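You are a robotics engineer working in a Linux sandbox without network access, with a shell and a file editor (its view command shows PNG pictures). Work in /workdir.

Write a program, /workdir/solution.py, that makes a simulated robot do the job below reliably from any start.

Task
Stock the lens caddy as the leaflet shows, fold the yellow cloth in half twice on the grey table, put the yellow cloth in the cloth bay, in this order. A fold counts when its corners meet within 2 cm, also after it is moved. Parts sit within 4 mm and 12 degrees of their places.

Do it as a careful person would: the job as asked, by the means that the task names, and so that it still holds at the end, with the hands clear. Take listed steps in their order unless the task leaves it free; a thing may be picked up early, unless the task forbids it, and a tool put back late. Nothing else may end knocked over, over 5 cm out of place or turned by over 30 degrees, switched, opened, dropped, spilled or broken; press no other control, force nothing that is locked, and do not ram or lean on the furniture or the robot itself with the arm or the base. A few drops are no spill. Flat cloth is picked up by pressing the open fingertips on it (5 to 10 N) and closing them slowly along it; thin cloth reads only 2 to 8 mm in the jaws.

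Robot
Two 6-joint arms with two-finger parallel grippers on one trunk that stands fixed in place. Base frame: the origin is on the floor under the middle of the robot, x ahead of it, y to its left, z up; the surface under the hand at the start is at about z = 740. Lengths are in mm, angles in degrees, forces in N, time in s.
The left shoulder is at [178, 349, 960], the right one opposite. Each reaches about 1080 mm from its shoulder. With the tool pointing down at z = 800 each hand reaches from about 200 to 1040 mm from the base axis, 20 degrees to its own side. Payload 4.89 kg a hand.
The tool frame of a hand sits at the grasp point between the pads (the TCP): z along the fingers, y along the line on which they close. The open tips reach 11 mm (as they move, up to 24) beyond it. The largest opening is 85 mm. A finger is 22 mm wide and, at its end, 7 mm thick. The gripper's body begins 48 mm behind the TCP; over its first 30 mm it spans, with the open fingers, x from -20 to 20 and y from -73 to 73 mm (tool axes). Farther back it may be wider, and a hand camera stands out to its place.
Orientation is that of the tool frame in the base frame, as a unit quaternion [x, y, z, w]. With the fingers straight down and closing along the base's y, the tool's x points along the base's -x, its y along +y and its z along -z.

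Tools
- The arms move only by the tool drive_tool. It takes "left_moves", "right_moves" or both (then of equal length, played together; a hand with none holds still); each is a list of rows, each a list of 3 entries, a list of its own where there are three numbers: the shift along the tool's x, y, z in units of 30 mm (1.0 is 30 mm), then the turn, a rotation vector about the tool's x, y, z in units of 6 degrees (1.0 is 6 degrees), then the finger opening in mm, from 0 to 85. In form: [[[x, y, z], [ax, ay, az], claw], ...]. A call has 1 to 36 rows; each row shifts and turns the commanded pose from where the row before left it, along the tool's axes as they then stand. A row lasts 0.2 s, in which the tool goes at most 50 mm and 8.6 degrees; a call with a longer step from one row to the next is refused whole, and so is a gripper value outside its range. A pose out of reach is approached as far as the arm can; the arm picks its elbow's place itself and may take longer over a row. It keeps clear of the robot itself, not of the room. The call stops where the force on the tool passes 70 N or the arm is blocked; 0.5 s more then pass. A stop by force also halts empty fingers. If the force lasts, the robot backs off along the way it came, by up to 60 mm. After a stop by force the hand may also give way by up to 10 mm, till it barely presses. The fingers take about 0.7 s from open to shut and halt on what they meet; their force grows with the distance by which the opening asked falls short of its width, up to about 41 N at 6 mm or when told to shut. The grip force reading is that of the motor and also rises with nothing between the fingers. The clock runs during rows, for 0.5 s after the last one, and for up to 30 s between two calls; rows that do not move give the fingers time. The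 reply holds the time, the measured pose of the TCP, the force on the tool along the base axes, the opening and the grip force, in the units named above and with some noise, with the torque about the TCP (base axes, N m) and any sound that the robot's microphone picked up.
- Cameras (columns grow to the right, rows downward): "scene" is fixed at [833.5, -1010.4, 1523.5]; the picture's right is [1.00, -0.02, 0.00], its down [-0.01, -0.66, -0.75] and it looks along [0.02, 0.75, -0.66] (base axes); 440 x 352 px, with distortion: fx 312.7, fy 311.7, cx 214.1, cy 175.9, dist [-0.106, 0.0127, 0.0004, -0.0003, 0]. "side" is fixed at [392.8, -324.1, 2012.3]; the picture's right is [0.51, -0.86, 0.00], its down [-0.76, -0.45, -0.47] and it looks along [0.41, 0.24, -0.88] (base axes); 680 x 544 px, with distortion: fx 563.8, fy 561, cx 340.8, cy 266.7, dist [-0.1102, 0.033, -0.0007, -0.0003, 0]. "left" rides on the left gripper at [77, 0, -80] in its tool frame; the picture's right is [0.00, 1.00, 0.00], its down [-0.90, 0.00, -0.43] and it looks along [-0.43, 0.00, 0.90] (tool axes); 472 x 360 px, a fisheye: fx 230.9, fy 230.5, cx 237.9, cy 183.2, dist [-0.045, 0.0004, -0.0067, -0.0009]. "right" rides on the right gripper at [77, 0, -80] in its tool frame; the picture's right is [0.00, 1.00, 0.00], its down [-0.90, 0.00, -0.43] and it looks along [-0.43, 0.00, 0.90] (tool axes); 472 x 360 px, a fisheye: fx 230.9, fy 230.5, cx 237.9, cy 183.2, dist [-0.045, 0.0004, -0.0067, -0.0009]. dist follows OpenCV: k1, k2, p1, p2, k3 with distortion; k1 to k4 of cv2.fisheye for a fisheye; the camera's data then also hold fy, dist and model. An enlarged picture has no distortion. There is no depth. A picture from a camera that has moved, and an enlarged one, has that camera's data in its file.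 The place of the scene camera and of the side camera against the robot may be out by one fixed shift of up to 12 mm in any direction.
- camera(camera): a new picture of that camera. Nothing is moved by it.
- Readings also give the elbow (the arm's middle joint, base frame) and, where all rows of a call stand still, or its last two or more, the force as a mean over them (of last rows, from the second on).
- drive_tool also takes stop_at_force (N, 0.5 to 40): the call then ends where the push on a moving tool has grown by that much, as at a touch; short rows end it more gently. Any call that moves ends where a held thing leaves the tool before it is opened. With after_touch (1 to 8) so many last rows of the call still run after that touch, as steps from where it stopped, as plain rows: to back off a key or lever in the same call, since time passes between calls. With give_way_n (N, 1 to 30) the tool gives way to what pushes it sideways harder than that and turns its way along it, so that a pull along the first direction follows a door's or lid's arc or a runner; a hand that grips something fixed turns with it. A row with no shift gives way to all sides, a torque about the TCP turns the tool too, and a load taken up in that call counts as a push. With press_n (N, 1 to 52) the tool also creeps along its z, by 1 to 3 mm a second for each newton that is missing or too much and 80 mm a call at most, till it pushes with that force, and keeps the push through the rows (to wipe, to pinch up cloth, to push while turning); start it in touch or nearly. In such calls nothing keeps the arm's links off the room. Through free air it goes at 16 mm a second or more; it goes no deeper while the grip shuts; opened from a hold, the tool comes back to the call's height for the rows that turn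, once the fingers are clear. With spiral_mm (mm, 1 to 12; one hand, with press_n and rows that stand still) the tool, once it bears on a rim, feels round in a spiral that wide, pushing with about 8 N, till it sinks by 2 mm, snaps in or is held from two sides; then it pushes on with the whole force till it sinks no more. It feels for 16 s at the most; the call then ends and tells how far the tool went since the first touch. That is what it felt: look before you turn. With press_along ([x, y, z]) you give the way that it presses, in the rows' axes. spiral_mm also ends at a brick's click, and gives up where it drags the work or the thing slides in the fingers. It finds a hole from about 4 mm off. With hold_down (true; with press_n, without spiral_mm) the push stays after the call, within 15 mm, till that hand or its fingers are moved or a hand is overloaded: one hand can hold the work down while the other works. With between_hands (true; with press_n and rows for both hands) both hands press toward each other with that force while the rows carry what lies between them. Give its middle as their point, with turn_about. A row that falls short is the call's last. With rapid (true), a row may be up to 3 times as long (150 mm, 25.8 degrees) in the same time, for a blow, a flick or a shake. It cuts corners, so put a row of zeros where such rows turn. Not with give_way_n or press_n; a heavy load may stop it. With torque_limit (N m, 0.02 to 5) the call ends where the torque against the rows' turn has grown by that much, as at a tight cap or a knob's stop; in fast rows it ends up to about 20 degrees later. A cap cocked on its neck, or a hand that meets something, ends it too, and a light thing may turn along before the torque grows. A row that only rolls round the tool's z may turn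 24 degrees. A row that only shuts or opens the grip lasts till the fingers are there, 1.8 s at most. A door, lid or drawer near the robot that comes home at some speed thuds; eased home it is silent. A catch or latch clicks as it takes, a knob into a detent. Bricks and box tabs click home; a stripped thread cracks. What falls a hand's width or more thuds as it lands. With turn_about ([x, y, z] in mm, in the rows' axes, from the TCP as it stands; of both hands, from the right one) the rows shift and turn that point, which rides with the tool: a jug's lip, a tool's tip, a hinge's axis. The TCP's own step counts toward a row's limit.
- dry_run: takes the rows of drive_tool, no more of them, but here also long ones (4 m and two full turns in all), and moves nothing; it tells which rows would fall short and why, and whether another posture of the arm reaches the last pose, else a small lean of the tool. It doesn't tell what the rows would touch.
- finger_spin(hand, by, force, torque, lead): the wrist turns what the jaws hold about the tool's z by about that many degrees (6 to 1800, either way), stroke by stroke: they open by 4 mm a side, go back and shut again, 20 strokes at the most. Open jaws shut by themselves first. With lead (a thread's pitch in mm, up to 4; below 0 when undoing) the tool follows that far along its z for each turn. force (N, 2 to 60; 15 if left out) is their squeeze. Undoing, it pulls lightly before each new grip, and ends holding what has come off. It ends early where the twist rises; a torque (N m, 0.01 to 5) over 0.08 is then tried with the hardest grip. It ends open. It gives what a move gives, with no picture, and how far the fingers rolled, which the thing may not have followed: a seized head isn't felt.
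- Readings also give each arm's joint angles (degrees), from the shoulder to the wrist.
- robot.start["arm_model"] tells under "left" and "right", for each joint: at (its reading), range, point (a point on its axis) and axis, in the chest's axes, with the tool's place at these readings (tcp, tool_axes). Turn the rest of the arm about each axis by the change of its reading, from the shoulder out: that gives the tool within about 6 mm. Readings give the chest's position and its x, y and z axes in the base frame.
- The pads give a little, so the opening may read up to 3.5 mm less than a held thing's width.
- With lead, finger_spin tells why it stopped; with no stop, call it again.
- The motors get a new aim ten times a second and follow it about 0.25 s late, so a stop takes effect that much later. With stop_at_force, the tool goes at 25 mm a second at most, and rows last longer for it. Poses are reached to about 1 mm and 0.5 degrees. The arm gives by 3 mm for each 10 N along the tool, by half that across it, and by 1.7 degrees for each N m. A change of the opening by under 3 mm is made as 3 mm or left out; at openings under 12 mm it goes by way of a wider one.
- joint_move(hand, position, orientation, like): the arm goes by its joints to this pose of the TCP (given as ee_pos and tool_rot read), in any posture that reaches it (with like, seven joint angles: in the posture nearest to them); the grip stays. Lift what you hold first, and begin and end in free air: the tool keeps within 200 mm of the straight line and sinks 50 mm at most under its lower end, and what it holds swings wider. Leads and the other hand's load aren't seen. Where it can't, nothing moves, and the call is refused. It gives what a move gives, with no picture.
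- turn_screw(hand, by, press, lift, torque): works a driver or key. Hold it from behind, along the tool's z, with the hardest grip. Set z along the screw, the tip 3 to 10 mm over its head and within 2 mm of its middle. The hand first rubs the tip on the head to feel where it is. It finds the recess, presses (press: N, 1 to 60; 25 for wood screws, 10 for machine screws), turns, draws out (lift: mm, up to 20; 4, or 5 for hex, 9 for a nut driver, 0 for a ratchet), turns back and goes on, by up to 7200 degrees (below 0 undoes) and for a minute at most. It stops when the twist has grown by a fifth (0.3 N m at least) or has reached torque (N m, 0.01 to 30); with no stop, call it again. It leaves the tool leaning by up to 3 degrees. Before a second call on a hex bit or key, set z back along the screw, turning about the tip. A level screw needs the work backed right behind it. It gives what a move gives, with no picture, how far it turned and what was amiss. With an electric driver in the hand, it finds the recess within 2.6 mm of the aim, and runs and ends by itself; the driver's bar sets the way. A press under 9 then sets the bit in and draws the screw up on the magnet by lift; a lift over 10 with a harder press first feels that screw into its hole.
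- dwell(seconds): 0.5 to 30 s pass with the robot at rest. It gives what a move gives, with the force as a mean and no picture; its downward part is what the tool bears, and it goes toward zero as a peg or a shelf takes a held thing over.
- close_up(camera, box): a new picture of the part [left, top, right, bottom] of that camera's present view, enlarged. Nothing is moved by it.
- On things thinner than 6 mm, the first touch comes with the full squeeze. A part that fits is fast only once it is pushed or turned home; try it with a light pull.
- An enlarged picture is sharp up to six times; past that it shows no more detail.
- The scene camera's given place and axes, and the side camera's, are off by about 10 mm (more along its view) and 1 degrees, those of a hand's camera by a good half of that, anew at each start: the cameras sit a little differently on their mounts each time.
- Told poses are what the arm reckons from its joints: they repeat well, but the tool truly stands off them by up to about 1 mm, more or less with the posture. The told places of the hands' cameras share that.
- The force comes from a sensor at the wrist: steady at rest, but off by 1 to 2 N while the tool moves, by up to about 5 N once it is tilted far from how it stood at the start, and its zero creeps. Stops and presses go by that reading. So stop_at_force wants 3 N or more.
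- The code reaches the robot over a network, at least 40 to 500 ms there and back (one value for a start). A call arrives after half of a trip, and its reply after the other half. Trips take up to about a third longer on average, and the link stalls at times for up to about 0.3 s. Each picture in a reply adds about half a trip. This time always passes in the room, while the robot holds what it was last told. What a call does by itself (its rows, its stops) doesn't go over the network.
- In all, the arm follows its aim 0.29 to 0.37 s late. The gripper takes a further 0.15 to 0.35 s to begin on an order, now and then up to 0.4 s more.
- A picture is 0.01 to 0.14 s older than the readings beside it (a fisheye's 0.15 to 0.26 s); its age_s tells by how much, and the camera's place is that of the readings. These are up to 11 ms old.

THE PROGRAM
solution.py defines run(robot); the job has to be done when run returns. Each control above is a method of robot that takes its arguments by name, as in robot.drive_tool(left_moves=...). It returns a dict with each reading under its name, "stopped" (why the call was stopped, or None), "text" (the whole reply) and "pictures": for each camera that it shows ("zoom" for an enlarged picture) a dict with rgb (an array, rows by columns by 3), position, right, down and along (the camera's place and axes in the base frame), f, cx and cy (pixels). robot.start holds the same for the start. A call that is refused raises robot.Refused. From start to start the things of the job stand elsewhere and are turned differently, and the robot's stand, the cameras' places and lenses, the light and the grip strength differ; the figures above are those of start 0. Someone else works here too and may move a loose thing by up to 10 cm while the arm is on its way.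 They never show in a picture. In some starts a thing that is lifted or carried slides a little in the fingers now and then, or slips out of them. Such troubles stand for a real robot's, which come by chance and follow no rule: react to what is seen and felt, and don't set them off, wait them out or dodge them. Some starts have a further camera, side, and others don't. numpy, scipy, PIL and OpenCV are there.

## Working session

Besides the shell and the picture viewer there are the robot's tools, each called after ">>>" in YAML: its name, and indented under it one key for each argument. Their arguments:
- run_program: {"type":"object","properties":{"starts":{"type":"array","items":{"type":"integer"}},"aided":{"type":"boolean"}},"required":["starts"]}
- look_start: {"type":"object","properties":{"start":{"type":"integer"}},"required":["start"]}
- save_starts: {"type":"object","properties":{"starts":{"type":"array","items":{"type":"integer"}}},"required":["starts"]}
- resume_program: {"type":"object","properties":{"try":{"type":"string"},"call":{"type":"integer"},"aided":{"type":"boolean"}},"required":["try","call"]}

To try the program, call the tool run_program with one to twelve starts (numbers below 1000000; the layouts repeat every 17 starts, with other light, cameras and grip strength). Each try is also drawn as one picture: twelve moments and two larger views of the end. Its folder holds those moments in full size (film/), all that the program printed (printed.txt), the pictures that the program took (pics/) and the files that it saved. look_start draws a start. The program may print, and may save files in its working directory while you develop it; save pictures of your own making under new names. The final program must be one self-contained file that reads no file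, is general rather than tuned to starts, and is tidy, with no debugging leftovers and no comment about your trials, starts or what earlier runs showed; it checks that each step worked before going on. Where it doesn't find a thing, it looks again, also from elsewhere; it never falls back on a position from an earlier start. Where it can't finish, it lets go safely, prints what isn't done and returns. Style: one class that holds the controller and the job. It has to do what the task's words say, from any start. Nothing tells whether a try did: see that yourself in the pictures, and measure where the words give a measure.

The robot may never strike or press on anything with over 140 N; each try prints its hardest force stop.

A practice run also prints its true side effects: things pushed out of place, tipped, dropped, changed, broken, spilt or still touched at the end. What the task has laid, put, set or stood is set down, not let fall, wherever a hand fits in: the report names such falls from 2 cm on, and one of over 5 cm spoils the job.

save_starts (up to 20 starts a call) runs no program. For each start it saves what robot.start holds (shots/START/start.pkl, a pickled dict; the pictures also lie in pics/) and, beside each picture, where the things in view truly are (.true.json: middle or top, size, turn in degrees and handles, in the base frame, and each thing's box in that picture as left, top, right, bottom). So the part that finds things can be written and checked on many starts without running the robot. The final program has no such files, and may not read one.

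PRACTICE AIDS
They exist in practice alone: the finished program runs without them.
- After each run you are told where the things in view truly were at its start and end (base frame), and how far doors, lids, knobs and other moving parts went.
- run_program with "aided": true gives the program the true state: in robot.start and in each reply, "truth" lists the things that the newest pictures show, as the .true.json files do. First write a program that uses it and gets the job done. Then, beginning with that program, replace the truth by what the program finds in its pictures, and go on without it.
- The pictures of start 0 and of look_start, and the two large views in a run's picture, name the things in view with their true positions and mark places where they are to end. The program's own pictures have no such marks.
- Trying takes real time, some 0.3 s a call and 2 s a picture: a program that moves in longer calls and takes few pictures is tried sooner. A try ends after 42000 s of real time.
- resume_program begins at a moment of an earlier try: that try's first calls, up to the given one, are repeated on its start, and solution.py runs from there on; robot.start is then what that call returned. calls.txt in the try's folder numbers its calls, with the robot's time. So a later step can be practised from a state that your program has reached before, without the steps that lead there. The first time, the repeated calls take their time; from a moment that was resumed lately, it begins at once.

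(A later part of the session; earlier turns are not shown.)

```bash
cd /workdir && cat src/70_spread.py src/72_edge.py
```

```text
    # ------------------------------------------------------- spreading the cloth

    @staticmethod
    def footprint(*corners):
        """Points all over a shape that is symmetric about the x axis, from the corners of one half."""
        return np.array([[x, share * y, 0] for first, second in zip(corners, corners[1:])
                         for x, y in np.linspace(first, second, 6) for share in np.linspace(-1, 1, 7)])

    def corner_holds(self, cloth, pairs):
        """Places by which the crumpled cloth could be taken up, one each or else two, and how much they promise."""
        corners = self.vertices(cloth)
        for corner in corners:
            corner["used"] = any(np.linalg.norm(place[:2] - corner["place"]) < 60 for place in self.released)
        holds = [(0.12 + 0.3 * corner["trust"] - abs(corner["angle"] - 70) / 600 - 0.3 * corner["used"],
                  [corner["place"]]) for corner in corners]
        ends = [(corner, dict(place=end, trust=0.0, clean=0.0, used=False))
                for corner in corners for end in corner["ends"]]
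        for one, other in [*combinations(corners, 2), *ends] if pairs else ():
            span = np.linalg.norm(one["place"] - other["place"])
            straight = np.abs(self.mapped(cloth, "depth", np.linspace(one["place"], other["place"], 20))).max() < 16
            value = 0.2 * (one["trust"] + other["trust"]) + 0.15 * (one["clean"] + other["clean"])
            value += 0.25 * min(1.0, span / (CLOTH - 15)) - 0.6 * (one["used"] and other["used"])
            if span < 1.14 * CLOTH:
                value += 0.3 * one["trust"] * other["trust"] + 0.12 * straight
            if span > 135:
                holds.append((value, [one["place"], other["place"]]))
        self.note("corners", *[(c["place"].astype(int).tolist(), int(c["angle"]), round(float(c["clean"]), 1), round(float(c["trust"]), 1), self.dev_trust(c)) for c in corners])
        return holds

    def edge_holds(self, cloth):
        """The sides of a roughly square cloth as holds. The near one can't be drawn in over the table's edge."""
        return [(2 - 0.15 * min(3.0, self.flaw(cloth, side)) - 0.9 * (rank == 0), list(side))
                for rank, side in enumerate(self.sides(cloth))]

    def plan_hold(self, cloth, places):
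        """The cost of pinching these places, the poses, and the heading behind which the cloth trails."""
        middle = np.mean(places, 0)
        way = self.unit(middle - cloth["middle"][:2] + [12, 0])
        if len(places) == 1:
            choices = [{"right": places[0]}, {"left": places[0]}]
        else:
            line = self.unit(places[0] - places[1])
            way = way - (way @ line) * line
            choices = [dict(zip(HANDS, order)) for order in (places, places[::-1])
                       if (order[0] - order[1]) @ [0, 1] > -0.3 * np.linalg.norm(order[0] - order[1])]
        plans = []
        for choice in choices:
            options = {hand: self.corner_options(hand, cloth, place, 0.15 * self.unit(middle - place) - way)
                       for hand, place in choice.items()}
            cost, poses = self.easiest(options, (0, HOVER), ARM_GAP + PINCH / 2)
            if len(choice) > 1:
                cost += abs(self.wrap(self.heading(choice["left"] - choice["right"]) - 100)) / 4
                cost += 40 * (self.wrap(self.heading(choice["left"] - choice["right"]) - self.heading(way)) < 0)
            plans.append((cost + 30 * ("right" not in choice), poses, self.heading(way)))
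        return min(plans, key=lambda plan: plan[0])

    def off_line(self, heading, wanted):
        """How far the line from the right hand to the left would be from a wanted one, at this heading."""
        return abs(heading + self.wrap(90 * self.pinched["left"]["side"] + self.facing, 90) - self.facing - wanted)

    def lay_spread(self):
        """Lays the cloth that hangs between both hands, over the table's edge if they face that way."""
        span = self.hold()[1]
        if self.pinched["left"]["side"] > 0:
            return self.lay_over_edge(np.interp(span, [200, 280], [235, 200]), span / 2 + 35, WORKPLACE)
        return self.lay(CLOTH, span / 2 + 25, lambda heading: self.off_line(heading, 90) / 1.5)

    def shake_out(self, cloth):
        """Takes the cloth up by its best corners and lays it out anew; returns the place near which it then lies."""
        # Small, and no larger than before two hands last laid it: it is doubled up and has to hang from one corner.
        doubled = cloth["area"] < min(0.45, self.last_area + 0.04) or self.folds == 2
        holds = self.corner_holds(cloth, not doubled) + (self.edge_holds(cloth) if cloth["area"] > 0.75 else [])
        holds = [(value + self.chance.normal(0, 0.04), places) for value, places in holds]
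        self.folds = self.tries = 0
        best, poses = -np.inf, None
        for value, places in sorted(holds, key=lambda hold: -hold[0]):
            if value > best + 0.02:
                cost, *plan = self.plan_hold(cloth, places)
                self.note("hold", value, cost, *[place.round() for place in places])
                if value - cost / 400 > best:
                    best, (poses, heading), anchor = value - cost / 400, plan, np.mean(places, 0)
        if poses is None:
            raise self.Unfinished("the cloth lies out of reach")
        laid = False
        if self.pinch(cloth, poses, heading, PINCH, anchor if len(poses) > 1 else None):
            middle, span = self.hold()
            self.cl("taken")
            over = np.r_[(middle[:2] + cloth["middle"][:2]) / 2, TABLE_Z + 1.2 * CLOTH]
            if len(poses) == 1:
                laid = (self.bring((over, heading, 0), step=30.0)
                        and self.lay(1.3 * CLOTH, 20, lambda heading: abs(self.wrap(heading + 90)) / 3))
            else:
                square = min(heading + np.arange(-180, 181, 5), key=lambda heading: self.off_line(heading, 90))
                laid = (self.bring((over - 100 * UP, heading, span), (over, square, span), step=30.0, rest=3)
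                        and self.stretch(1.36 * CLOTH) and self.dev_hang() and self.lay_spread())
        if not self.pinched:
            return cloth["middle"]
        self.note("laid", laid, *[self.width(hand) for hand in self.pinched])
        if laid:
            self.released, self.missed = [self.tips(hand) for hand in self.pinched], []
            self.last_area = cloth["area"] if len(poses) > 1 else 0.0
        return self.unpinch(True) - self.turn(self.facing).apply([120 * laid, 0, 0])

    @staticmethod
    def rectangle(cloth):
        """The sides, as vectors, of the least rectangle round the cloth; the short one first."""
        corners = cv2.boxPoints(cv2.minAreaRect(cloth["outline"].astype(np.float32))).astype(float)
        return sorted(np.diff(corners[:3], axis=0), key=np.linalg.norm)

    def sides(self, cloth):
        """The sides between the cloth's four outermost points, the nearest first; each has its left end first."""
        short, long = (self.unit(way) for way in self.rectangle(cloth))
        reach = cloth["outline"] @ np.array([short - long, short + long, long - short, -long - short]).T
        corners = np.array([cloth["outline"][far > far.max() - 1.5].mean(0) for far in reach.T])
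        sides = [side[np.argsort(-side[:, 1])] for side in np.stack([corners, np.roll(corners, 1, 0)], 1)]
        return sorted(sides, key=lambda side: side[:, 0].mean())

    def inward(self, cloth, side):
        """The way that leads from a side straight into the cloth."""
        way = self.unit(side[0] - side[1])[::-1] * [1, -1]
        return way * np.sign(way @ (cloth["middle"][:2] - side[0]))

    @staticmethod
    def bluntness(points, corner, ways):
        """By how much the points near a corner fall short of the square one that they span along two outward ways."""
        reach = points[np.linalg.norm(points - corner, axis=1) < 45] @ np.transpose(ways)
        return reach.max(0).sum() - reach.sum(1).max()

    def flaw(self, cloth, side):
        """How unlike a flat edge of the cloth, with both corners out, a side is. Up to 1 it will do."""
        line, inward = np.linspace(*side, 41), self.inward(cloth, side)
        band = line[3:-3, None] + np.arange(7, 25, 2)[:, None] * inward
        raised = self.mapped(cloth, "height", band) - np.percentile(cloth["height"][cloth["depth"] > 10], 20)
        flaws = (abs(np.linalg.norm(side[0] - side[1]) - 0.985 * CLOTH) / 11,
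                 max(self.bluntness(cloth["outline"], end, [-inward, self.unit(end - line[20])]) for end in side) / 14,
                 np.percentile(raised, 80) / 5.5,
                 np.abs(self.mapped(cloth, "depth", line)).max() / 14,
                 np.percentile(self.mapped(cloth, "rough", band), 95) / 0.025)
        self.dev_side(side, flaws)
        return max(flaws)

    def curl(self, cloth, side):
        """How high the folded cloth stands at that end of a side where its own corners lie."""
        corner = side[np.argmax(side @ self.turn(self.open_heading).apply(AROUND[0])[:2])]
        near = np.linalg.norm(cloth["grid"][..., :2] - corner, axis=-1) < 18
        return np.median(cloth["height"][near & (cloth["depth"] > 0)])

    # ---------------------------------------- taking the cloth at the table's edge

    def find_edge(self):
        """Measures where exactly the table's front edge runs."""
        points = np.linspace(-220, 220, 80)[:, None] * AROUND[1]
        outline = points, np.tile(AROUND[1], (len(points), 1)), {}
        shifts = np.arange(-16.0, 17.0)[:, None] * AROUND[0]
        self.park("left")
        self.opening["right"] = 85.0
        for lane in (-150, -300, 0):
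            place = np.array([self.table[0][0], lane, TABLE_Z])
            pose = self.viewpoint("right", place + [90, 0, 0], 280, 0)
            if pose is not None and not self.travel("right", pose, rest=3):
                picture = self.look("right")
                scores = self.sweep(picture, lambda *_: outline, (place, Rotation.identity()), shifts, 1.0)
                body = place + shifts[scores.argmax()], Rotation.identity()
                body, quality = self.align(picture, lambda *_: outline, body, [2, 0, 0, 0, 0, 0])
                self.note("edge", body[0], self.table[0], quality, scores.max(), picture=picture, shape=lambda *_: outline, body=body)
                if quality > 0.5:
                    self.table[0][0] = body[0][0]
                    return
        raise self.Unfinished("the table's edge was not made out")

    def slide(self, cloth, place, along, moves):
        """Presses one hand's open fingertips on the cloth, on both sides of a place, and slides it.

        moves are the places to which that one goes, each with the angle by which the cloth has then been turned.
        Tells whether the hand got there.
        """
        plans = []
        for hand, twist in product(HANDS, (45, -45, 135, -135) if self.folds == 2 else (90, -90)):
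            yaw = self.wrap(self.heading(along) + twist, self.bearing(hand, place))
            for options in zip(*(self.pinch_options(to, yaw + angle, STRADDLE) for to, angle in [(place, 0), *moves])):
                twisted = abs(yaw + moves[-1][1] / 2 - self.bearing(hand, place))
                plans.append((options[0][0] + 3 * (hand == "left") + twisted / 60, hand, [pose for _, pose in options]))
        for cost, hand, way in sorted(plans, key=lambda plan: plan[0]):
            if all(any(self.allowed(hand, [(cost, pose)], (0, HOVER))) for pose in self.passed(way)):
                break
        else:
            return False
        self.note("slide", hand, cost, *way)
        self.opening[hand] = STRADDLE
        if (not self.assemble({hand: self.raised(way[0], HOVER)})
                or self.go(hand, self.raised(way[0], 45), step=25.0, rest=2) or not self.unshifted(hand, cloth)):
            return False
        self.go(hand, self.raised(way[0], 20), step=15.0)
        self.go(hand, self.raised(way[0], 2), step=5.0, stop_at_force=3)
        self.drive({hand: self.still(hand, 4)}, press_n=9)
        self.cl("pressed")
        sunk = self.pose(hand)[2] - way[0][2]
        stopped = self.go(hand, *(self.raised(pose, sunk) for pose in way[1:]), step=8.0, rest=2, press_n=9)
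        self.cl("slid")
        self.note("slid", self.pose(hand) - way[-1], self.now[hand + "_force"])
        self.go(hand, self.raised(self.pose(hand), 8), step=2.5)
        self.go(hand, self.raised(self.pose(hand), HOVER), step=25.0)
        return not stopped

    def draw_in(self, cloth, side):
        """Slides the cloth that hangs over the table's edge back onto it; returns the place near which it then lies."""
        place = cloth["middle"]
        end = place + [self.table[0][0] + 24 - cloth["outline"][:, 0].min(), 0, 0]
        return end if self.slide(cloth, place, side[0] - side[1], [(end, 0)]) else place

    def best_lane(self, cloth, side, shape):
        """The y at which a side of the cloth can best be taken at the table's edge.

        shape is the cloth's outline as it will lie, from the middle of that side.
        """
        width = CLOTH / (2 if self.folds else 1)
        length, plan = (CLOTH, lambda lane: self.plan_fold(lane, width)) if self.folds < 2 else (width, self.plan_stow)
        shape = np.vstack([shape, self.footprint((TAB, width / 2 + 15), (length, width / 2 + 15))])
        shape[:, 0] = self.table[0][0] + np.maximum(shape[:, 0] - TAB, 40)
        costs = {lane: abs(lane - cloth["middle"][1]) / 12 + 2 * max(0, 20 - self.leeway(shape + [0, lane, 0]).min())
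                 for lane in range(-300, 41, 20)}
        best = np.inf, side[:, 1].mean()
        for lane in sorted(costs, key=costs.get):
            if costs[lane] < best[0] and (self.folds < 2 or best[0] == np.inf):
                best = min(best, (costs[lane] + plan(lane)[0], lane))
        return best[1]

    def offer(self, cloth, side):
        """Slides the cloth till a side stands out over the table's edge, where the hands can best take it.

        Returns the place near which it then lies.
        """
        angle = -self.heading(self.inward(cloth, side))
        # Pushed from its middle, a creased cloth can buckle; the next time it is drawn from nearer that side.
        share = 0.5 * (not self.folds and self.tries > 2 and abs(angle) < 15)
        place = cloth["middle"] + np.r_[share * (side.mean(0) - cloth["middle"][:2]), 0]
        outline = np.insert(cloth["outline"][::12] - place[:2], 2, 0, axis=1)
        back = self.turn(angle).apply(np.r_[place[:2] - side.mean(0), 0])
        lane = self.best_lane(cloth, side, back + self.turn(angle).apply(outline))
        end = np.array([self.table[0][0] - TAB - (self.folds == 2), lane, TABLE_Z]) + back
        moves = [(end, angle)]
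        if abs(angle) > 15:
            swept = np.vstack([self.turn(part).apply(outline) for part in np.linspace(0, angle, 8)])
            spots = self.plane(self.table[0], self.table[1], 10.0, TABLE_Z).reshape(-1, 3)
            costs = (np.linalg.norm(spots - place, axis=1) + np.linalg.norm(spots - end, axis=1)) / 12
            spots, costs = spots[costs < costs.min() + 40], costs[costs < costs.min() + 40]
            spot = spots[np.argmin(costs + 2 * np.maximum(0, 8 - self.leeway(spots[:, None] + swept).min(1)))]
            moves = [(spot, 0), (spot, angle), *moves]
        short, long = self.rectangle(cloth)
        along = long if np.linalg.norm(long) > 1.4 * np.linalg.norm(short) else side[0] - side[1]
        if not self.slide(cloth, place, along, moves):
            return cloth["middle"]
        self.open_heading += angle
        return end + cloth["middle"] - place

    def face_pose(self, hand, flat, place, heading=0.0, swing=0.0, tilt=0.0, opening=0.0):
        """The pose that has the lower fingertip at a place.

        flat is the tool's rotation as it clamps a cloth that lies straight ahead. From there it is tilted
        about the line on which it closes, swung further over, and turned to a heading.
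        """
        across = flat.inv().apply(AROUND[1])
        tip = np.array([0, -np.sign(flat.apply(AROUND[1])[0]) * opening / 2, self.tip_length(opening)])
        tip += 11 * abs(across[2]) * self.unit(UP - across[2] * across)
        tilted = flat * Rotation.from_euler("y", tilt, degrees=True)
        rotation = Rotation.from_euler("ZY", [heading, -swing], degrees=True) * tilted
        return self.pose_of(hand, place - rotation.apply(tip), rotation)

    def clamp_options(self, hand, y, sides):
        """Costs and poses at which a hand clamps the cloth at the table's edge, its camera on one of these sides."""
        options, place = [], np.array([self.table[0][0] - GAP, y, TABLE_Z + 10])
        for side, lean, tilt in product(sides, (42, 38, 34), range(-30, 31, 10)):
            flat = Rotation.from_euler("YX", [-lean, tilt], degrees=True) * self.attitude([0, 0, 0, -90 * side, 0, 0])
            if self.fits(hand, self.face_pose(hand, flat, place - [35, 0, 45], opening=85.0)):
                cost = (42 - lean) ** 2 / 4 + abs(tilt) / 3 + tilt ** 2 / 100
                options.append((cost, self.face_pose(hand, flat, place)))
        return options

    def face_stance(self, flats, middle, heading, swing, span, give=24):
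        """The cost and the poses of holding the clamped cloth in this way; the hands may give by some degrees."""
        options = {}
        for hand, flat in flats.items():
            place = middle + self.turn(heading).apply([0, SIDE[hand] * span / 2, 0])
            options[hand] = [(abs(more) / 3 + abs(tilt), self.face_pose(hand, flat, place, heading, swing + more, tilt))
                             for more, tilt in product(range(-give, give + 1, 6), repeat=2)]
        return self.easiest(options)

    def route(self, flats, stations, span):
        """The costs and the poses of holding the clamped cloth on its way from the first station through the others."""
        return [self.face_stance(flats, at[:3], *at[3:], span) for at in self.stages(stations)]

    def carry(self, *stations, **options):
        """Takes the clamped cloth through stations of middle, heading and swing; tells whether it got there."""
        ways = [poses for _, poses in self.route(self.clamped, (self.station, *stations), self.span)]
        if None in ways:
            self.note("NO FACE STANCE", stations)
            return False
        self.station = stations[-1]
        stopped = self.move({hand: [way[hand] for way in ways] for hand in self.clamped}, **options)
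        return not stopped and self.holds_cloth()

    def stations(self, way, origin, heading=0.0):
        """The stations of a way that is given as steps ahead and up, and swings, from a place and along a heading."""
        return [(origin + self.turn(heading).apply([ahead, 0, up]), heading, swing) for ahead, up, swing in way]

    def work_jaws(self, openings):
        """Takes the clamping jaws through these openings while their lower fingertips stay at their places."""
        rows = {}
        for hand, flat in self.clamped.items():
            lower = -np.sign(flat.apply(AROUND[1])[0])
            tips = np.array([[0, lower * opening / 2, self.tip_length(opening)]
                             for opening in [self.opening[hand], *openings]])
            rows[hand] = [[(-step / 30).tolist(), [0, 0, 0], float(opening)]
                          for step, opening in zip(np.diff(tips, axis=0), openings)]
            self.opening[hand] = float(openings[-1])
        self.drive(rows)

    def at_edge(self, flats, lanes, *steps):
        """The open hands' ways, each at its y, through steps ahead of the table's edge and up from it."""
        edge = np.array([self.table[0][0], 0, TABLE_Z])
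        return {hand: [self.face_pose(hand, flat, edge + [ahead, lanes[hand], up], opening=85.0) for ahead, up in steps]
                for hand, flat in flats.items()}

    def approach(self, flats, lanes):
        """Brings the open hands before the cloth at the table's edge; tells whether they got there."""
        self.opening.update({hand: 85.0 for hand in flats})
        return (self.assemble({hand: way[0] for hand, way in self.at_edge(flats, lanes, (-35, 70)).items()})
                and not self.move(self.at_edge(flats, lanes, (-35, 10)), step=25.0, rest=2))

    def clamp(self, flats, lanes):
        """Shuts the jaws across the cloth where it stands out over the table's edge.

        The lower finger comes up from below. Tells whether they hold it.
        """
        if (self.move(self.at_edge(flats, lanes, (-35, -UNDER), (-12, -UNDER)), step=12.0)
                or self.move(self.at_edge(flats, lanes, (-GAP, -UNDER)), step=4.0, rest=1, stop_at_force=6)
                or self.move(self.at_edge(flats, lanes, (-GAP, GAP)), step=5.0, rest=1, stop_at_force=6)):
            self.move(self.at_edge(flats, lanes, (-35, -UNDER), (-35, 70)), step=15.0)
            return False
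        self.dev_peek("risen")
        self.clamped = flats
        self.station = np.array([self.table[0][0] - GAP, np.mean(list(lanes.values())), TABLE_Z + GAP]), 0.0, 0.0
        self.span = np.ptp(list(lanes.values()))
        self.work_jaws(np.r_[np.arange(77, 20, -8), 15, 9, np.zeros(7)])
        self.dev_peek("shut")
        self.note("clamped", self.folds, *[x for hand in flats for x in (hand, self.width(hand), self.now[hand + "_grip_force"], self.now[hand + "_force"])])
        if not self.holds_cloth():
            self.unclamp(32)
        return bool(self.clamped)

    def unclamp(self, back):
        """Opens the clamping jaws and draws the lower fingers from under the cloth, this far back and then up."""
        self.work_jaws([0, 8, 14, 20, 20, 20])
        self.dev_peek("opened")
        hands, self.clamped = list(self.clamped), {}
        way = self.turn(self.station[1]).apply([-back, 0, 0])
        self.move({hand: [self.pose(hand) + np.r_[way + (36 - back) * UP, 0, 0, 0]] for hand in hands}, step=4.0)
        self.dev_peek("drawn")
        self.move({hand: [self.raised(self.pose(hand), HOVER)] for hand in hands}, step=20.0)
```

```bash
cd /workdir && cat src/60_cloth_see.py src/65_cloth_hands.py
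```

```text
    # ---------------------------------------------------------- seeing the cloth

    def spot_cloth(self, pictures):
        """Points all over the cloth, roughly; none if the pictures don't show it."""
        grid = self.plane(self.table[0], self.table[1], 8.0, TABLE_Z + 20)
        yellow = self.share(pictures, [self.coloured(picture, "yellow") for picture in pictures], grid)[0]
        return grid[ndimage.binary_opening(yellow > 0.5, iterations=2)]

    def cloth_mask(self, picture, pixels, least):
        """Which of a grid of pixels show the largest yellow patch; None if it has fewer than so many."""
        yellow = self.sample(self.coloured(picture, "yellow"), pixels) > 0.5
        patches = ndimage.label(ndimage.binary_opening(ndimage.binary_closing(yellow, iterations=2)))[0]
        sizes = np.bincount(patches.ravel(), minlength=2)[1:]
        if sizes.max() < least:
            return None
        mask = ndimage.binary_fill_holes(patches == 1 + sizes.argmax())
        tone = self.sample(picture["tone"], pixels)
        tint = 1 - tone[..., 2] / np.maximum(tone[..., 0], 0.05)
        mask = (ndimage.binary_erosion(mask, iterations=3)
                | ndimage.binary_dilation(mask, iterations=2) & (tint > 0.62 * np.median(tint[mask])))
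        return ndimage.gaussian_filter(mask.astype(float), 1.0) > 0.5

    def trace(self, picture, low, high):
        """The cloth as a picture shows it from above, mapped at 1 mm to the pixel between two places; or None.

        depth is the distance from its outline, positive inside, and rough how much it is creased.
        """
        grid = self.plane(low, high, 1.0, self.ground((low + high) / 2) + 2)
        pixels = self.project(picture, grid)
        tone = self.sample(picture["tone"], pixels)
        mask = self.cloth_mask(picture, pixels, 0.07 * CLOTH ** 2)
        if mask is None:
            return None
        outline = max(cv2.findContours(mask.astype(np.uint8), cv2.RETR_EXTERNAL, cv2.CHAIN_APPROX_NONE)[0], key=len)
        outline = ndimage.gaussian_filter1d(outline[:, 0, ::-1].astype(float), 1.5, axis=0, mode="wrap")
        run = np.cumsum(np.linalg.norm(outline - np.roll(outline, 1, 0), axis=1))
        outline = np.stack([np.interp(np.arange(0, run[-1], 1.0), run, axis, period=run[-1]) for axis in outline.T], -1)
        depth = ndimage.distance_transform_edt(mask) - ndimage.distance_transform_edt(~mask)
        shade = np.log(tone[..., :2].mean(-1) + 0.05)
        rough = ndimage.gaussian_gradient_magnitude(shade, 2.0) * (depth > 5)
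        shown = ndimage.binary_erosion(self.sample(picture["open"], pixels) > 0.99)
        return dict(grid=grid, origin=grid[0, 0, :2], depth=depth, rough=rough, outline=outline + grid[0, 0, :2],
                    middle=grid[mask].mean(0), area=mask.sum() / CLOTH ** 2, whole=shown[depth > -4].all(),
                    picture=picture)

    def relief(self, pictures, grid):
        """How high the cloth stands over a grid: the level at which its weave matches in neighbouring pictures."""
        levels = np.arange(-7.5, 50, 1.5)
        layers = [np.dstack([np.log(picture["rgb"][..., :2].mean(-1) + 8),
                             picture["open"] * self.coloured(picture, "yellow")]) for picture in pictures]
        costs = []
        for level in levels:
            weaves, missed = [], 0.0
            for picture, layer in zip(pictures, layers):
                shade, yellow = cv2.split(self.sample(layer, self.project(picture, grid + level * UP)))
                weave = ndimage.gaussian_filter(shade, 1.0) - ndimage.gaussian_filter(shade, (1.0, 3.5))
                weaves.append(weave / np.sqrt(cv2.GaussianBlur(weave ** 2, (0, 0), 3.0) + 1e-6))
                missed += (1 - yellow) / len(pictures)
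            costs.append(cv2.GaussianBlur(np.var(weaves, 0) + 0.6 * missed, (0, 0), 4.0))
        best = np.clip(np.argmin(costs, 0), 1, len(levels) - 2)
        below, at, above = np.take_along_axis(np.array(costs), np.array([best - 1, best, best + 1]), 0)
        height = levels[best] + 1.5 * np.clip((below - above) / np.maximum(2 * (below + above - 2 * at), 1e-6), -1, 1)
        glare = self.sample(pictures[0]["rgb"][..., 0], self.project(pictures[0], grid)) > 250
        sure = (at < 0.62 * np.median(costs, 0)) & (ndimage.uniform_filter(1.0 * glare, 15) < 0.4)
        return np.where(sure, height, 0.0)

    def mapped(self, cloth, key, points):
        """The values of one of the cloth's maps at these points."""
        return self.sample(cloth[key], (np.asarray(points)[..., :2] - cloth["origin"])[..., ::-1], -300.0)

    def bends(self, cloth, arm):
        """The angle at each point of the outline between the points that far along it on both sides."""
        outline = cloth["outline"]
        ahead, behind = (self.unit(np.roll(outline, shift, 0) - outline) for shift in (-arm, arm))
        angles = np.degrees(np.arccos(np.clip(np.sum(ahead * behind, -1), -1, 1)))
        return np.where(self.mapped(cloth, "depth", outline + 11 * self.unit(ahead + behind)) > 0, angles, 180)

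    def vertices(self, cloth):
        """The outline's corners, each with its place, its angle and the ends of its two straight sides.

        clean tells how flat and square it is, and trust how likely it is a corner of the cloth itself:
        those are sharp, where a fold is round, and often have a whole side of the cloth beside them.
        """
        outline, angles = cloth["outline"], self.bends(cloth, 22)
        tips = np.clip(ndimage.minimum_filter1d(self.bends(cloth, 6), 17, mode="wrap"), 100, 150)
        found = []
        for index in np.flatnonzero((angles == ndimage.minimum_filter1d(angles, 41, mode="wrap")) & (angles < 145)):
            place, ways, ends = outline[index], [], []
            for way in (1, -1):
                side = np.roll(outline, -index, 0)[::way][4:int(1.1 * CLOTH)]
                ways.append(self.unit(side[30:50].mean(0) - side[:12].mean(0)))
                lengths = [length for length in range(10, len(side), 3)
                           if self.bow(side[:length]) < 2.5 + 0.035 * length]
                ends.append(side[max(lengths, default=10)])
            angle = np.degrees(np.arccos(ways[0] @ ways[1]))
            patch = self.plane((6, 6), (56, 56), 2.0, 0)[..., :2].reshape(-1, 2)
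            rough = np.percentile(self.mapped(cloth, "rough", place + patch[patch.sum(1) < 70] @ ways), 95)
            runs = np.linalg.norm(ends - place, axis=1)
            clean = np.exp(-((angle - 90) / 24) ** 2 - (rough / 0.022) ** 2) * min(1.0, runs.min() / 60)
            whole = np.exp(-((runs - 0.97 * CLOTH) / 20) ** 2).max()
            odds = np.exp((116 - tips[index]) / 10 + 1.7 * whole + 1.9 * clean + 0.09 * max(0, 75 - angle))
            found.append(dict(place=place, angle=angle, ends=ends, clean=clean, trust=odds / (1 + odds)))
        return found

    def bow(self, line):
        """How far a line of points strays from the chord between its ends."""
        along = self.unit(line[-1] - line[0])
        return np.abs((line - line[0]) @ [-along[1], along[0]]).max()

    def stagger(self, picture, corner, ways):
        """The two ends of hems that lie farthest apart at a corner of the folded cloth, whose ways out are given.

        A lower layer that stands out shows as a step in the outline, an upper one that falls short as a line.
        """
        ends = [corner]
        for outward in (ways, ways[::-1]):
            grid = corner - self.plane((-25, -20), (45, 45), 0.25, 0)[..., :2] @ outward
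            pixels = self.project(picture, grid)
            mask = self.cloth_mask(picture, pixels, 8000)
            if mask is None:
                continue
            front = np.where(mask.any(0), mask.argmax(0), len(mask) - 1)
            hem = ndimage.gaussian_filter1d(front / 4, 1.5)
            rises = -np.diff([np.roll(hem, by) for by in (12, 4, -4, -12)], axis=0)
            steps = rises[1] - np.maximum(rises[0], rises[2]).clip(0)
            shade = np.log(self.sample(picture["tone"], pixels)[..., :2].mean(-1) + 0.1)
            inner = ndimage.binary_erosion(mask, iterations=7)
            contrast = np.dstack([ndimage.gaussian_filter(shade, 2.2, order=(0, order)) for order in (1, 2)])
            contrast = np.tanh(contrast / (6 * np.median(np.abs(contrast[inner]), 0) + 1e-6)) * inner[..., None]
            starts = np.c_[np.arange(len(front)), ndimage.maximum_filter1d(front, 17)]
            runs = [np.outer(np.arange(8, 56, 2), [slant, 1]) for slant in np.linspace(-0.4, 0.4, 21)]
            lines = np.linalg.norm(self.sample(contrast, starts[:, None, None] + runs).mean(2), axis=-1).max(1)
            for score, least in ((steps, 0.9), (lines, 0.95)):
                found = (score == ndimage.maximum_filter1d(score, 21)) & (score > least) & (front < 160)
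                ends += [grid[front[column + 6], column] for column in 80 + np.flatnonzero(found[80:192])]
        return np.array(max(product(ends, ends), key=lambda pair: np.linalg.norm(pair[0] - pair[1])))

    def see_cloth(self, near):
        """Looks down on the cloth near a place till it is wholly in view; returns its map, or None."""
        hands = HANDS if self.ground(near) > TABLE_Z else HANDS[::-1]
        for hand, distance in ((hands[0], 370), (hands[0], 370), (hands[0], 450), (hands[1], 450)):
            middle = np.r_[near[:2], self.ground(near) + 2]
            poses = [self.viewpoint(hand, middle + [0, aside, 0], distance, 0) for aside in (0, 60, -60)]
            if any(pose is None for pose in poses):
                continue
            self.park(OTHER[hand])
            self.opening[hand] = 85.0
            if self.travel(hand, poses[0], rest=2):
                continue
            cloth = self.trace(self.look(hand), middle - 280, middle + 280)
            if cloth is not None and cloth["whole"]:
                low, high = cloth["outline"].min(0) - 20, cloth["outline"].max(0) + 20
                bounds = np.c_[cloth["outline"], np.full(len(cloth["outline"]), middle[2])][::10, None] + 25 * AROUND
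                pictures = [self.look(hand, bounds)]
                for pose in poses[1:]:
                    self.go(hand, pose, rest=3)
                    pictures.append(self.look(hand, bounds))
                cloth = self.trace(pictures[0], low, high)
                self.keep("cloth", dict(p=pictures, t=self.truth("yellow cloth"), low=low, high=high))
            if cloth is not None and cloth["whole"]:
                return dict(cloth, height=self.relief(pictures, cloth["grid"]))
            near = near if cloth is None else cloth["middle"]
        return None

    def leeway(self, points):
        """How far these points lie inside the free part of the table."""
        return self.sample(self.free, (points[..., :2] - self.table[0] + 200)[..., ::-1] / 4, -200.0)

    def find_cloth(self, near):
        """The cloth's map, from near a place or else from wherever on the table it lies."""
        for hand in (*HANDS[::-1], None):
            cloth = None if near is None else self.see_cloth(near)
            if cloth is not None:
                self.cl("STATE")
                return cloth
            points = self.spot_cloth(self.overview(hand)) if hand else []
            near = np.median(points, 0) if len(points) else None
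        raise self.Unfinished("the cloth was not found")

    def map_room(self):
        """Maps the free part of the table and fills what stands on it with balls."""
        grid = self.plane(self.table[0] - 200, self.table[1] + 200, 4.0, TABLE_Z)
        local = self.caddy[1].inv().apply(grid.reshape(-1, 3) - self.caddy[0]).reshape(grid.shape)
        outside = (np.abs(local[..., :2]) - CADDY_HALF).max(-1)
        free = ((grid[..., :2] > self.table[0]) & (grid[..., :2] < self.table[1])).all(-1) & (outside > 0)
        divider = (outside < 0) & (np.abs(local[..., 1] - BAY_MIDDLE[1] + BAY_HALF[1] + 2) < 2)
        walls = (np.abs(outside + 2) < 2) | divider
        balls = [np.insert(grid[walls][::3] + (CADDY_TOP - 5) * UP, 3, 5.0, axis=1)]
        for name, (foot, rotation) in self.parts.items():
            radius = PARTS[name]["hole"][2]
            axis = np.linspace(radius, self.height(name) - radius / 2, 5)[:, None] * rotation.apply(UP)
            balls.append(np.insert(foot + axis, 3, radius + 2, axis=1))
            free &= np.linalg.norm(grid[..., :2] - foot[:2], axis=-1) > radius + 10
        if self.leaflet is not None:
            behind, aside, _ = np.moveaxis(grid - self.leaflet, -1, 0)
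            free &= (behind < -8) | (behind > EASEL_DEPTH) | (np.abs(aside) > EASEL_HALF + 8)
            board = [self.leaflet + [6, y, 4] + share * EASEL_TOP for share in np.linspace(0, 1, 13)
                     for y in np.linspace(8 - EASEL_HALF, EASEL_HALF - 8, 15)]
            balls.append(np.insert(board, 3, 22.0, axis=1))
        self.free = 4 * (ndimage.distance_transform_edt(free) - ndimage.distance_transform_edt(~free))
        self.clutter = np.vstack(balls)

    # -------------------------------------------------------- handling the cloth

    def pinch_options(self, place, yaw, opening, cost=0.0):
        """Costs and poses at which the open fingertips stand on both sides of a place, at any pitch."""
        options, place = [], np.r_[place[:2], self.ground(place)]
        for pitch in range(-40, 41, 8):
            pose = np.array([0, 0, 0, yaw, pitch, 0], float)
            touch = [np.clip(pitch / 2, -7, 7), 0, self.tip_length(opening) + 1.5]
            pose[:3] = place - self.attitude(pose).apply(touch)
            options.append((cost + abs(pitch) / 6 + pitch ** 2 / 150, pose))
        return options

    def corner_options(self, hand, cloth, place, inward):
        """Pinches, at every yaw, as near to a place on the outline as can be; best with their ridge along a way inward.

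        Both fingertips have to stand on the cloth unless it is bunched up between them.
        """
        spots = self.plane(place - 70, place + 70, 2.0, 0).reshape(-1, 3)
        spots = spots[(self.mapped(cloth, "depth", spots) > 7) & (spots[:, 0] > self.table[0][0] + 22)]
        bunched = self.mapped(cloth, "height", spots) > 9
        costs = np.linalg.norm(spots[:, :2] - place, axis=1) / 2
        costs += 0.7 * np.maximum(0, 14 - self.mapped(cloth, "depth", spots))
        costs += sum(25 * (np.linalg.norm(spots[:, :2] - miss[:2], axis=1) < 26) for miss in self.missed)
        low = self.clutter[self.clutter[:, 2] < TABLE_Z + CADDY_TOP]
        costs += 3 * np.maximum(0, 36 - np.linalg.norm(spots[:, None, :2] - low[:, :2], axis=-1).min(1))
        options = []
        for askew in range(-180, 180, 15) if len(spots) else ():
            yaw = self.wrap(self.heading(inward) + askew, self.bearing(hand, place))
            pads = self.turn(yaw).apply([[0, PINCH / 2 + 3, 0], [0, -PINCH / 2 - 3, 0]])
            short = np.maximum(0, 7 - self.mapped(cloth, "depth", spots[:, None] + pads).min(1))
            total = costs + np.where(short < 3.5, 0.7 * short, np.where(bunched, 6.0, 100.0))
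            cost = total.min() + 9 * np.sin(np.radians(askew)) ** 2 + abs(askew) / 30 + 4 * (askew != 0)
            options += self.pinch_options(spots[total.argmin()], yaw, PINCH, cost) if total.min() < 100 else []
        return options

    def unshifted(self, hand, cloth):
        """Whether a hand's camera shows the cloth where it was mapped."""
        picture = self.look(hand)
        yellow = self.coloured(picture, "yellow")
        # Where it is overexposed, the cloth looks as white as the table.
        picture["open"] *= yellow | (picture["rgb"][..., :2].min(-1) < 236)
        grid = self.plane(self.tips(hand) - 90, self.tips(hand) + 90, 3.0, TABLE_Z + 3)
        yellow, shown = self.share([picture], [yellow], grid)
        depth = self.mapped(cloth, "depth", grid)
        blur = np.percentile(cloth["height"][cloth["depth"] > 5], 95)
        inside, outside = (shown > 0) & (depth > 8 + blur / 2), (shown > 0) & (depth < -12 - 1.5 * blur)
        wrong = np.sum(inside & (yellow < 0.5)) + np.sum(outside & (yellow > 0.5))
        self.note("unshifted", hand, wrong, inside.sum(), picture=picture if wrong > 20 else None)
        return wrong < 40 + 0.12 * inside.sum()

    def outside(self, hand, pose, middle, rise):
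        """The pose raised, and drawn away from the middle between the hands as far as there is room."""
        away = np.r_[(pose[:2] - middle[:2]) / max(50.0, np.linalg.norm(pose[:2] - middle[:2])), 0, 0, 0, 0]
        options = [(-by, self.raised(pose, rise) + by * away) for by in (40, 20)]
        return next(self.allowed(hand, options, (0,)), (0, self.raised(pose, rise)))[1]

    def pinch(self, cloth, poses, heading, opening, anchor=None):
        """Pinches the cloth up with one hand or both, to draw it off along a heading; tells whether they hold it.

        While the jaws shut, the fingertips on the side of the anchor, a place, stand still.
        """
        across = self.turn(heading).apply([0, 1, 0])
        middle = np.mean([pose[:3] for pose in poses.values()], 0)
        self.opening.update({hand: opening for hand in poses})
        if not (self.assemble({hand: self.outside(hand, pose, middle, HOVER) for hand, pose in poses.items()})
                and not self.move({hand: [self.raised(pose, 45)] for hand, pose in poses.items()}, step=25.0, rest=2)
                and all(self.unshifted(hand, cloth) for hand in poses)):
            return False
        self.move({hand: [self.raised(pose, 20)] for hand, pose in poses.items()}, step=15.0)
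        self.move({hand: [self.raised(pose, 2)] for hand, pose in poses.items()}, step=5.0, stop_at_force=5)
        self.facing = heading
        for hand, pose in poses.items():
            inward = 0 * UP if anchor is None else self.unit(np.r_[anchor[:2] - self.tips(hand)[:2], 0])
            self.pinched[hand] = dict(side=np.sign((pose[:3] - middle) @ across), twist=pose[3] - heading,
                                      pitch=pose[4], slide=self.turn(-pose[3]).apply(inward) * [0, 1, 0])
        self.gather(np.r_[opening, opening, np.arange(opening - 5, 0, -5), 0, 0, 0], 7)
        self.note("pinched", *[x for hand in poses for x in (hand, self.pose(hand), self.pose(hand)[:3] - poses[hand][:3], self.width(hand))])
        self.move({hand: [self.raised(self.pose(hand), 15)] for hand in poses}, step=8.0)
        self.missed += [pose[:3] for hand, pose in poses.items() if not self.grips(hand)]
        return self.holds_cloth()

    def gather(self, openings, press):
        """Takes the jaws through these openings with their tips pressed on the cloth, each hand along its slide."""
        rows = {}
        for hand, grip in self.pinched.items():
            pose = self.pose(hand)
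            way = self.attitude(pose).inv().apply(self.turn(pose[3]).apply(grip["slide"]))
            changes = np.diff(openings, prepend=self.opening[hand])
            rows[hand] = [[(-way * change / 60).tolist(), [0, 0, 0], float(opening)]
                          for opening, change in zip(openings, changes)]
            self.opening[hand] = float(openings[-1])
        self.drive(rows, press_n=press)

    def grips(self, hand):
        return self.width(hand) > 0.6

    def holds_cloth(self):
        return all(self.grips(hand) for hand in self.pinched or self.clamped)

    def hold(self):
        """The middle between the pinching fingertips, and their span."""
        tips = np.array([self.tips(hand) for hand in self.pinched])
        return tips.mean(0), np.linalg.norm(tips[0] - tips[-1])

    def stance(self, middle, heading, span, grips=None):
        """The cost and the poses, leaning as little as they may, of holding the cloth in this way."""
        options = {}
        for hand, grip in (grips or self.pinched).items():
            place = middle + self.turn(heading).apply([0, grip["side"] * span / 2, 0])
            wanted = heading + grip["twist"]
            yaw = np.clip(wanted, *(self.bearing(hand, place) + np.array([-145, 145])))
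            sideways = 1.5 if place[2] > TABLE_Z + 35 else 6.0
            options[hand] = [(np.hypot(pitch - grip["pitch"], sideways * roll) / 3 + abs(wanted - yaw),
                              self.tips_at(place, yaw, pitch, roll))
                             for pitch, roll in LEANS if sideways * abs(roll) < 150]
        return self.easiest(options)

    @staticmethod
    def stages(stations):
        """The stations after the first, with more between them; closest together where things on the table are near."""
        stations, stages = [np.r_[station] for station in stations], []
        for first, second in zip(stations, stations[1:]):
            apart = 55 if min(first[2], second[2]) < TABLE_Z + CARRY else 170
            count = 1 + int(max(abs(second[3] - first[3]) / 25, np.linalg.norm(second[:3] - first[:3]) / apart))
            stages += list(np.linspace(first, second, count + 1)[1:])
        return stages

    def bring(self, *stations, **options):
        """Carries the pinched cloth through stations of middle, heading and span; tells whether it got there."""
        middle, span = self.hold()
        stages = self.stages([(middle, self.facing, span), *stations])
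        ways = [self.stance(at[:3], *at[3:])[1] for at in stages]
        if None in ways:
            self.note("NO STANCE", stations)
            return False
        stopped = self.move({hand: [way[hand] for way in ways] for hand in self.pinched}, **options)
        self.facing = stages[-1][3]
        if stopped:
            self.facing += np.mean([self.pose(hand)[3] - ways[-1][hand][3] for hand in self.pinched])
        return not stopped and self.holds_cloth()

    def stretch(self, most):
        """Draws the hands apart till the cloth between them is taut, and eases off a little."""
        middle, span = self.hold()
        poses = self.stance(middle, self.facing, most)[1]
        if poses is not None:
            self.move({hand: [pose] for hand, pose in poses.items()}, step=2.5, stop_at_force=3.5)
        middle, span = self.hold()
        self.note("stretched", span, self.now["left_force"], self.now["right_force"], self.width("left"), self.width("right"))
        return self.holds_cloth() and self.bring((middle, self.facing, span - 8), step=10.0, rest=2)

    def plan_lay(self, footprint, path, ends, headings, aim):
        """The stations along which the hanging cloth is laid on a free part of the table, or None.

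        The footprint and the path, as steps ahead and up, are given from where the hands' middle
        ends, with x along their heading. It ends at one of the ends, best with the cloth near the aim;
        headings rates each heading.
        """
        plans, span = [], self.hold()[1]
        for heading, awkward in headings.items():
            turn = self.turn(heading)
            room = self.leeway(ends[:, None] + turn.apply(footprint)).min(1)
            reach = np.linalg.norm(ends + turn.apply(footprint.mean(0)) - aim, axis=1)
            costs = 2 * np.maximum(0, 25 - room) + reach / 10 + awkward
            plans += [(costs[index], ends[index], heading) for index in np.argsort(costs)[:1 + 10 // len(headings)]]
        best = np.inf, None
        for cost, end, heading in sorted(plans, key=lambda plan: plan[0])[:10]:
            way = self.turn(heading).apply([1, 0, 0])
            stations = [(end + ahead * way + up * UP, heading, span) for ahead, up in path]
            if cost < best[0]:
                cost += sum(self.stance(*station)[0] for station in (*stations[:2], stations[-1])) / 3
                best = min(best, (cost, stations), key=lambda plan: plan[0])
        self.note("lay plan", best[0], best[1] and best[1][-1])
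        return best[1]

    def lay(self, depth, half_width, awkward):
        """Lays the cloth, which hangs this deep, out by drawing it along the table; tells whether that worked."""
        footprint = self.footprint((25, half_width), (-235, max(half_width, 85)), (-depth - DRAG, 20))
        path = [(-depth - DRAG, depth + 15), (-DRAG - 20, 35), (0, LOW)]
        ends = self.plane(self.table[0], self.table[1], 12.0, TABLE_Z).reshape(-1, 3)
        headings = {heading: awkward(heading) for heading in self.wrap(np.arange(0, 360, 15), self.facing)}
        stations = self.plan_lay(footprint, path, ends, headings, WORKPLACE)
        return (stations is not None and self.bring(stations[0], step=30.0, rest=6)
                and self.bring(*stations[1:], step=22.0, rest=2))

    def lay_over_edge(self, length, half_width, aim):
        """Lets the cloth hang down before the table and draws it in over the edge, which opens its hems.

        Tells whether that went as planned.
        """
        reach = length + 25
        footprint = self.footprint((20, half_width), (-length, half_width))
        path = [(-reach - 70, length + 40), (-reach - 55, 40), (-reach, 26), (-45, 22), (0, LOW)]
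        ends = self.plane(self.table[0], self.table[1], 20.0, TABLE_Z)[0] + [reach, 0, 0]
        stations = self.plan_lay(footprint, path, ends, {self.wrap(0.0, self.facing): 0}, aim)
        return (stations is not None and self.bring(stations[0], step=30.0, rest=3)
                and self.bring(*stations[1:], step=22.0, rest=2))

    def unpinch(self, smooth):
        """Sets the pinched cloth down, lowering it first if it still hangs, and lifts the hands off it.

        To smooth it, the fingertips press on it while they part, and come off it gently, as it is stretched then.
        Returns the place near which it lies.
        """
        (middle, span), hands = self.hold(), list(self.pinched)
        if middle[2] > self.ground(middle) + 30:
            places = self.plane(self.table[0], self.table[1], 20.0, TABLE_Z).reshape(-1, 3)
            far = np.linalg.norm(places - WORKPLACE, axis=1)
            place = places[np.argmax(np.minimum(self.leeway(places), 150) - far / 5)]
            self.note("LOWERING", middle, place)
            self.bring((np.r_[place[:2], max(middle[2], TRAVEL_Z)], self.facing, span), step=25.0)
            self.bring((place + 18 * UP, self.facing, span), step=25.0)
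        middle = self.hold()[0]
        if smooth:
            self.move({hand: [self.raised(self.pose(hand), self.ground(middle) + 4 - self.tips(hand)[2])]
                       for hand in hands}, step=5.0, stop_at_force=4)
            self.cl("touch")
            room = self.apart(np.array([[*self.tips(hand), 0] for hand in hands]), self.clutter)
            widest = np.clip(room - 16, 20, PINCH + 15)
            self.note("room", room)
            self.gather(np.r_[0, 0, 0, np.arange(12, widest - 3, 4.4), widest, widest, widest], 6)
            self.move({hand: [self.raised(self.pose(hand), 4)] for hand in hands}, step=0.6)
        else:
            self.jaws({hand: 30.0 for hand in hands}, 5)
        self.cl("opened")
        self.pinched = {}
        self.move({hand: [self.raised(self.pose(hand), 40)] for hand in hands}, step=10.0)
        self.move({hand: [self.outside(hand, self.pose(hand), middle, HOVER - 40)] for hand in hands}, step=25.0)
        return middle
```

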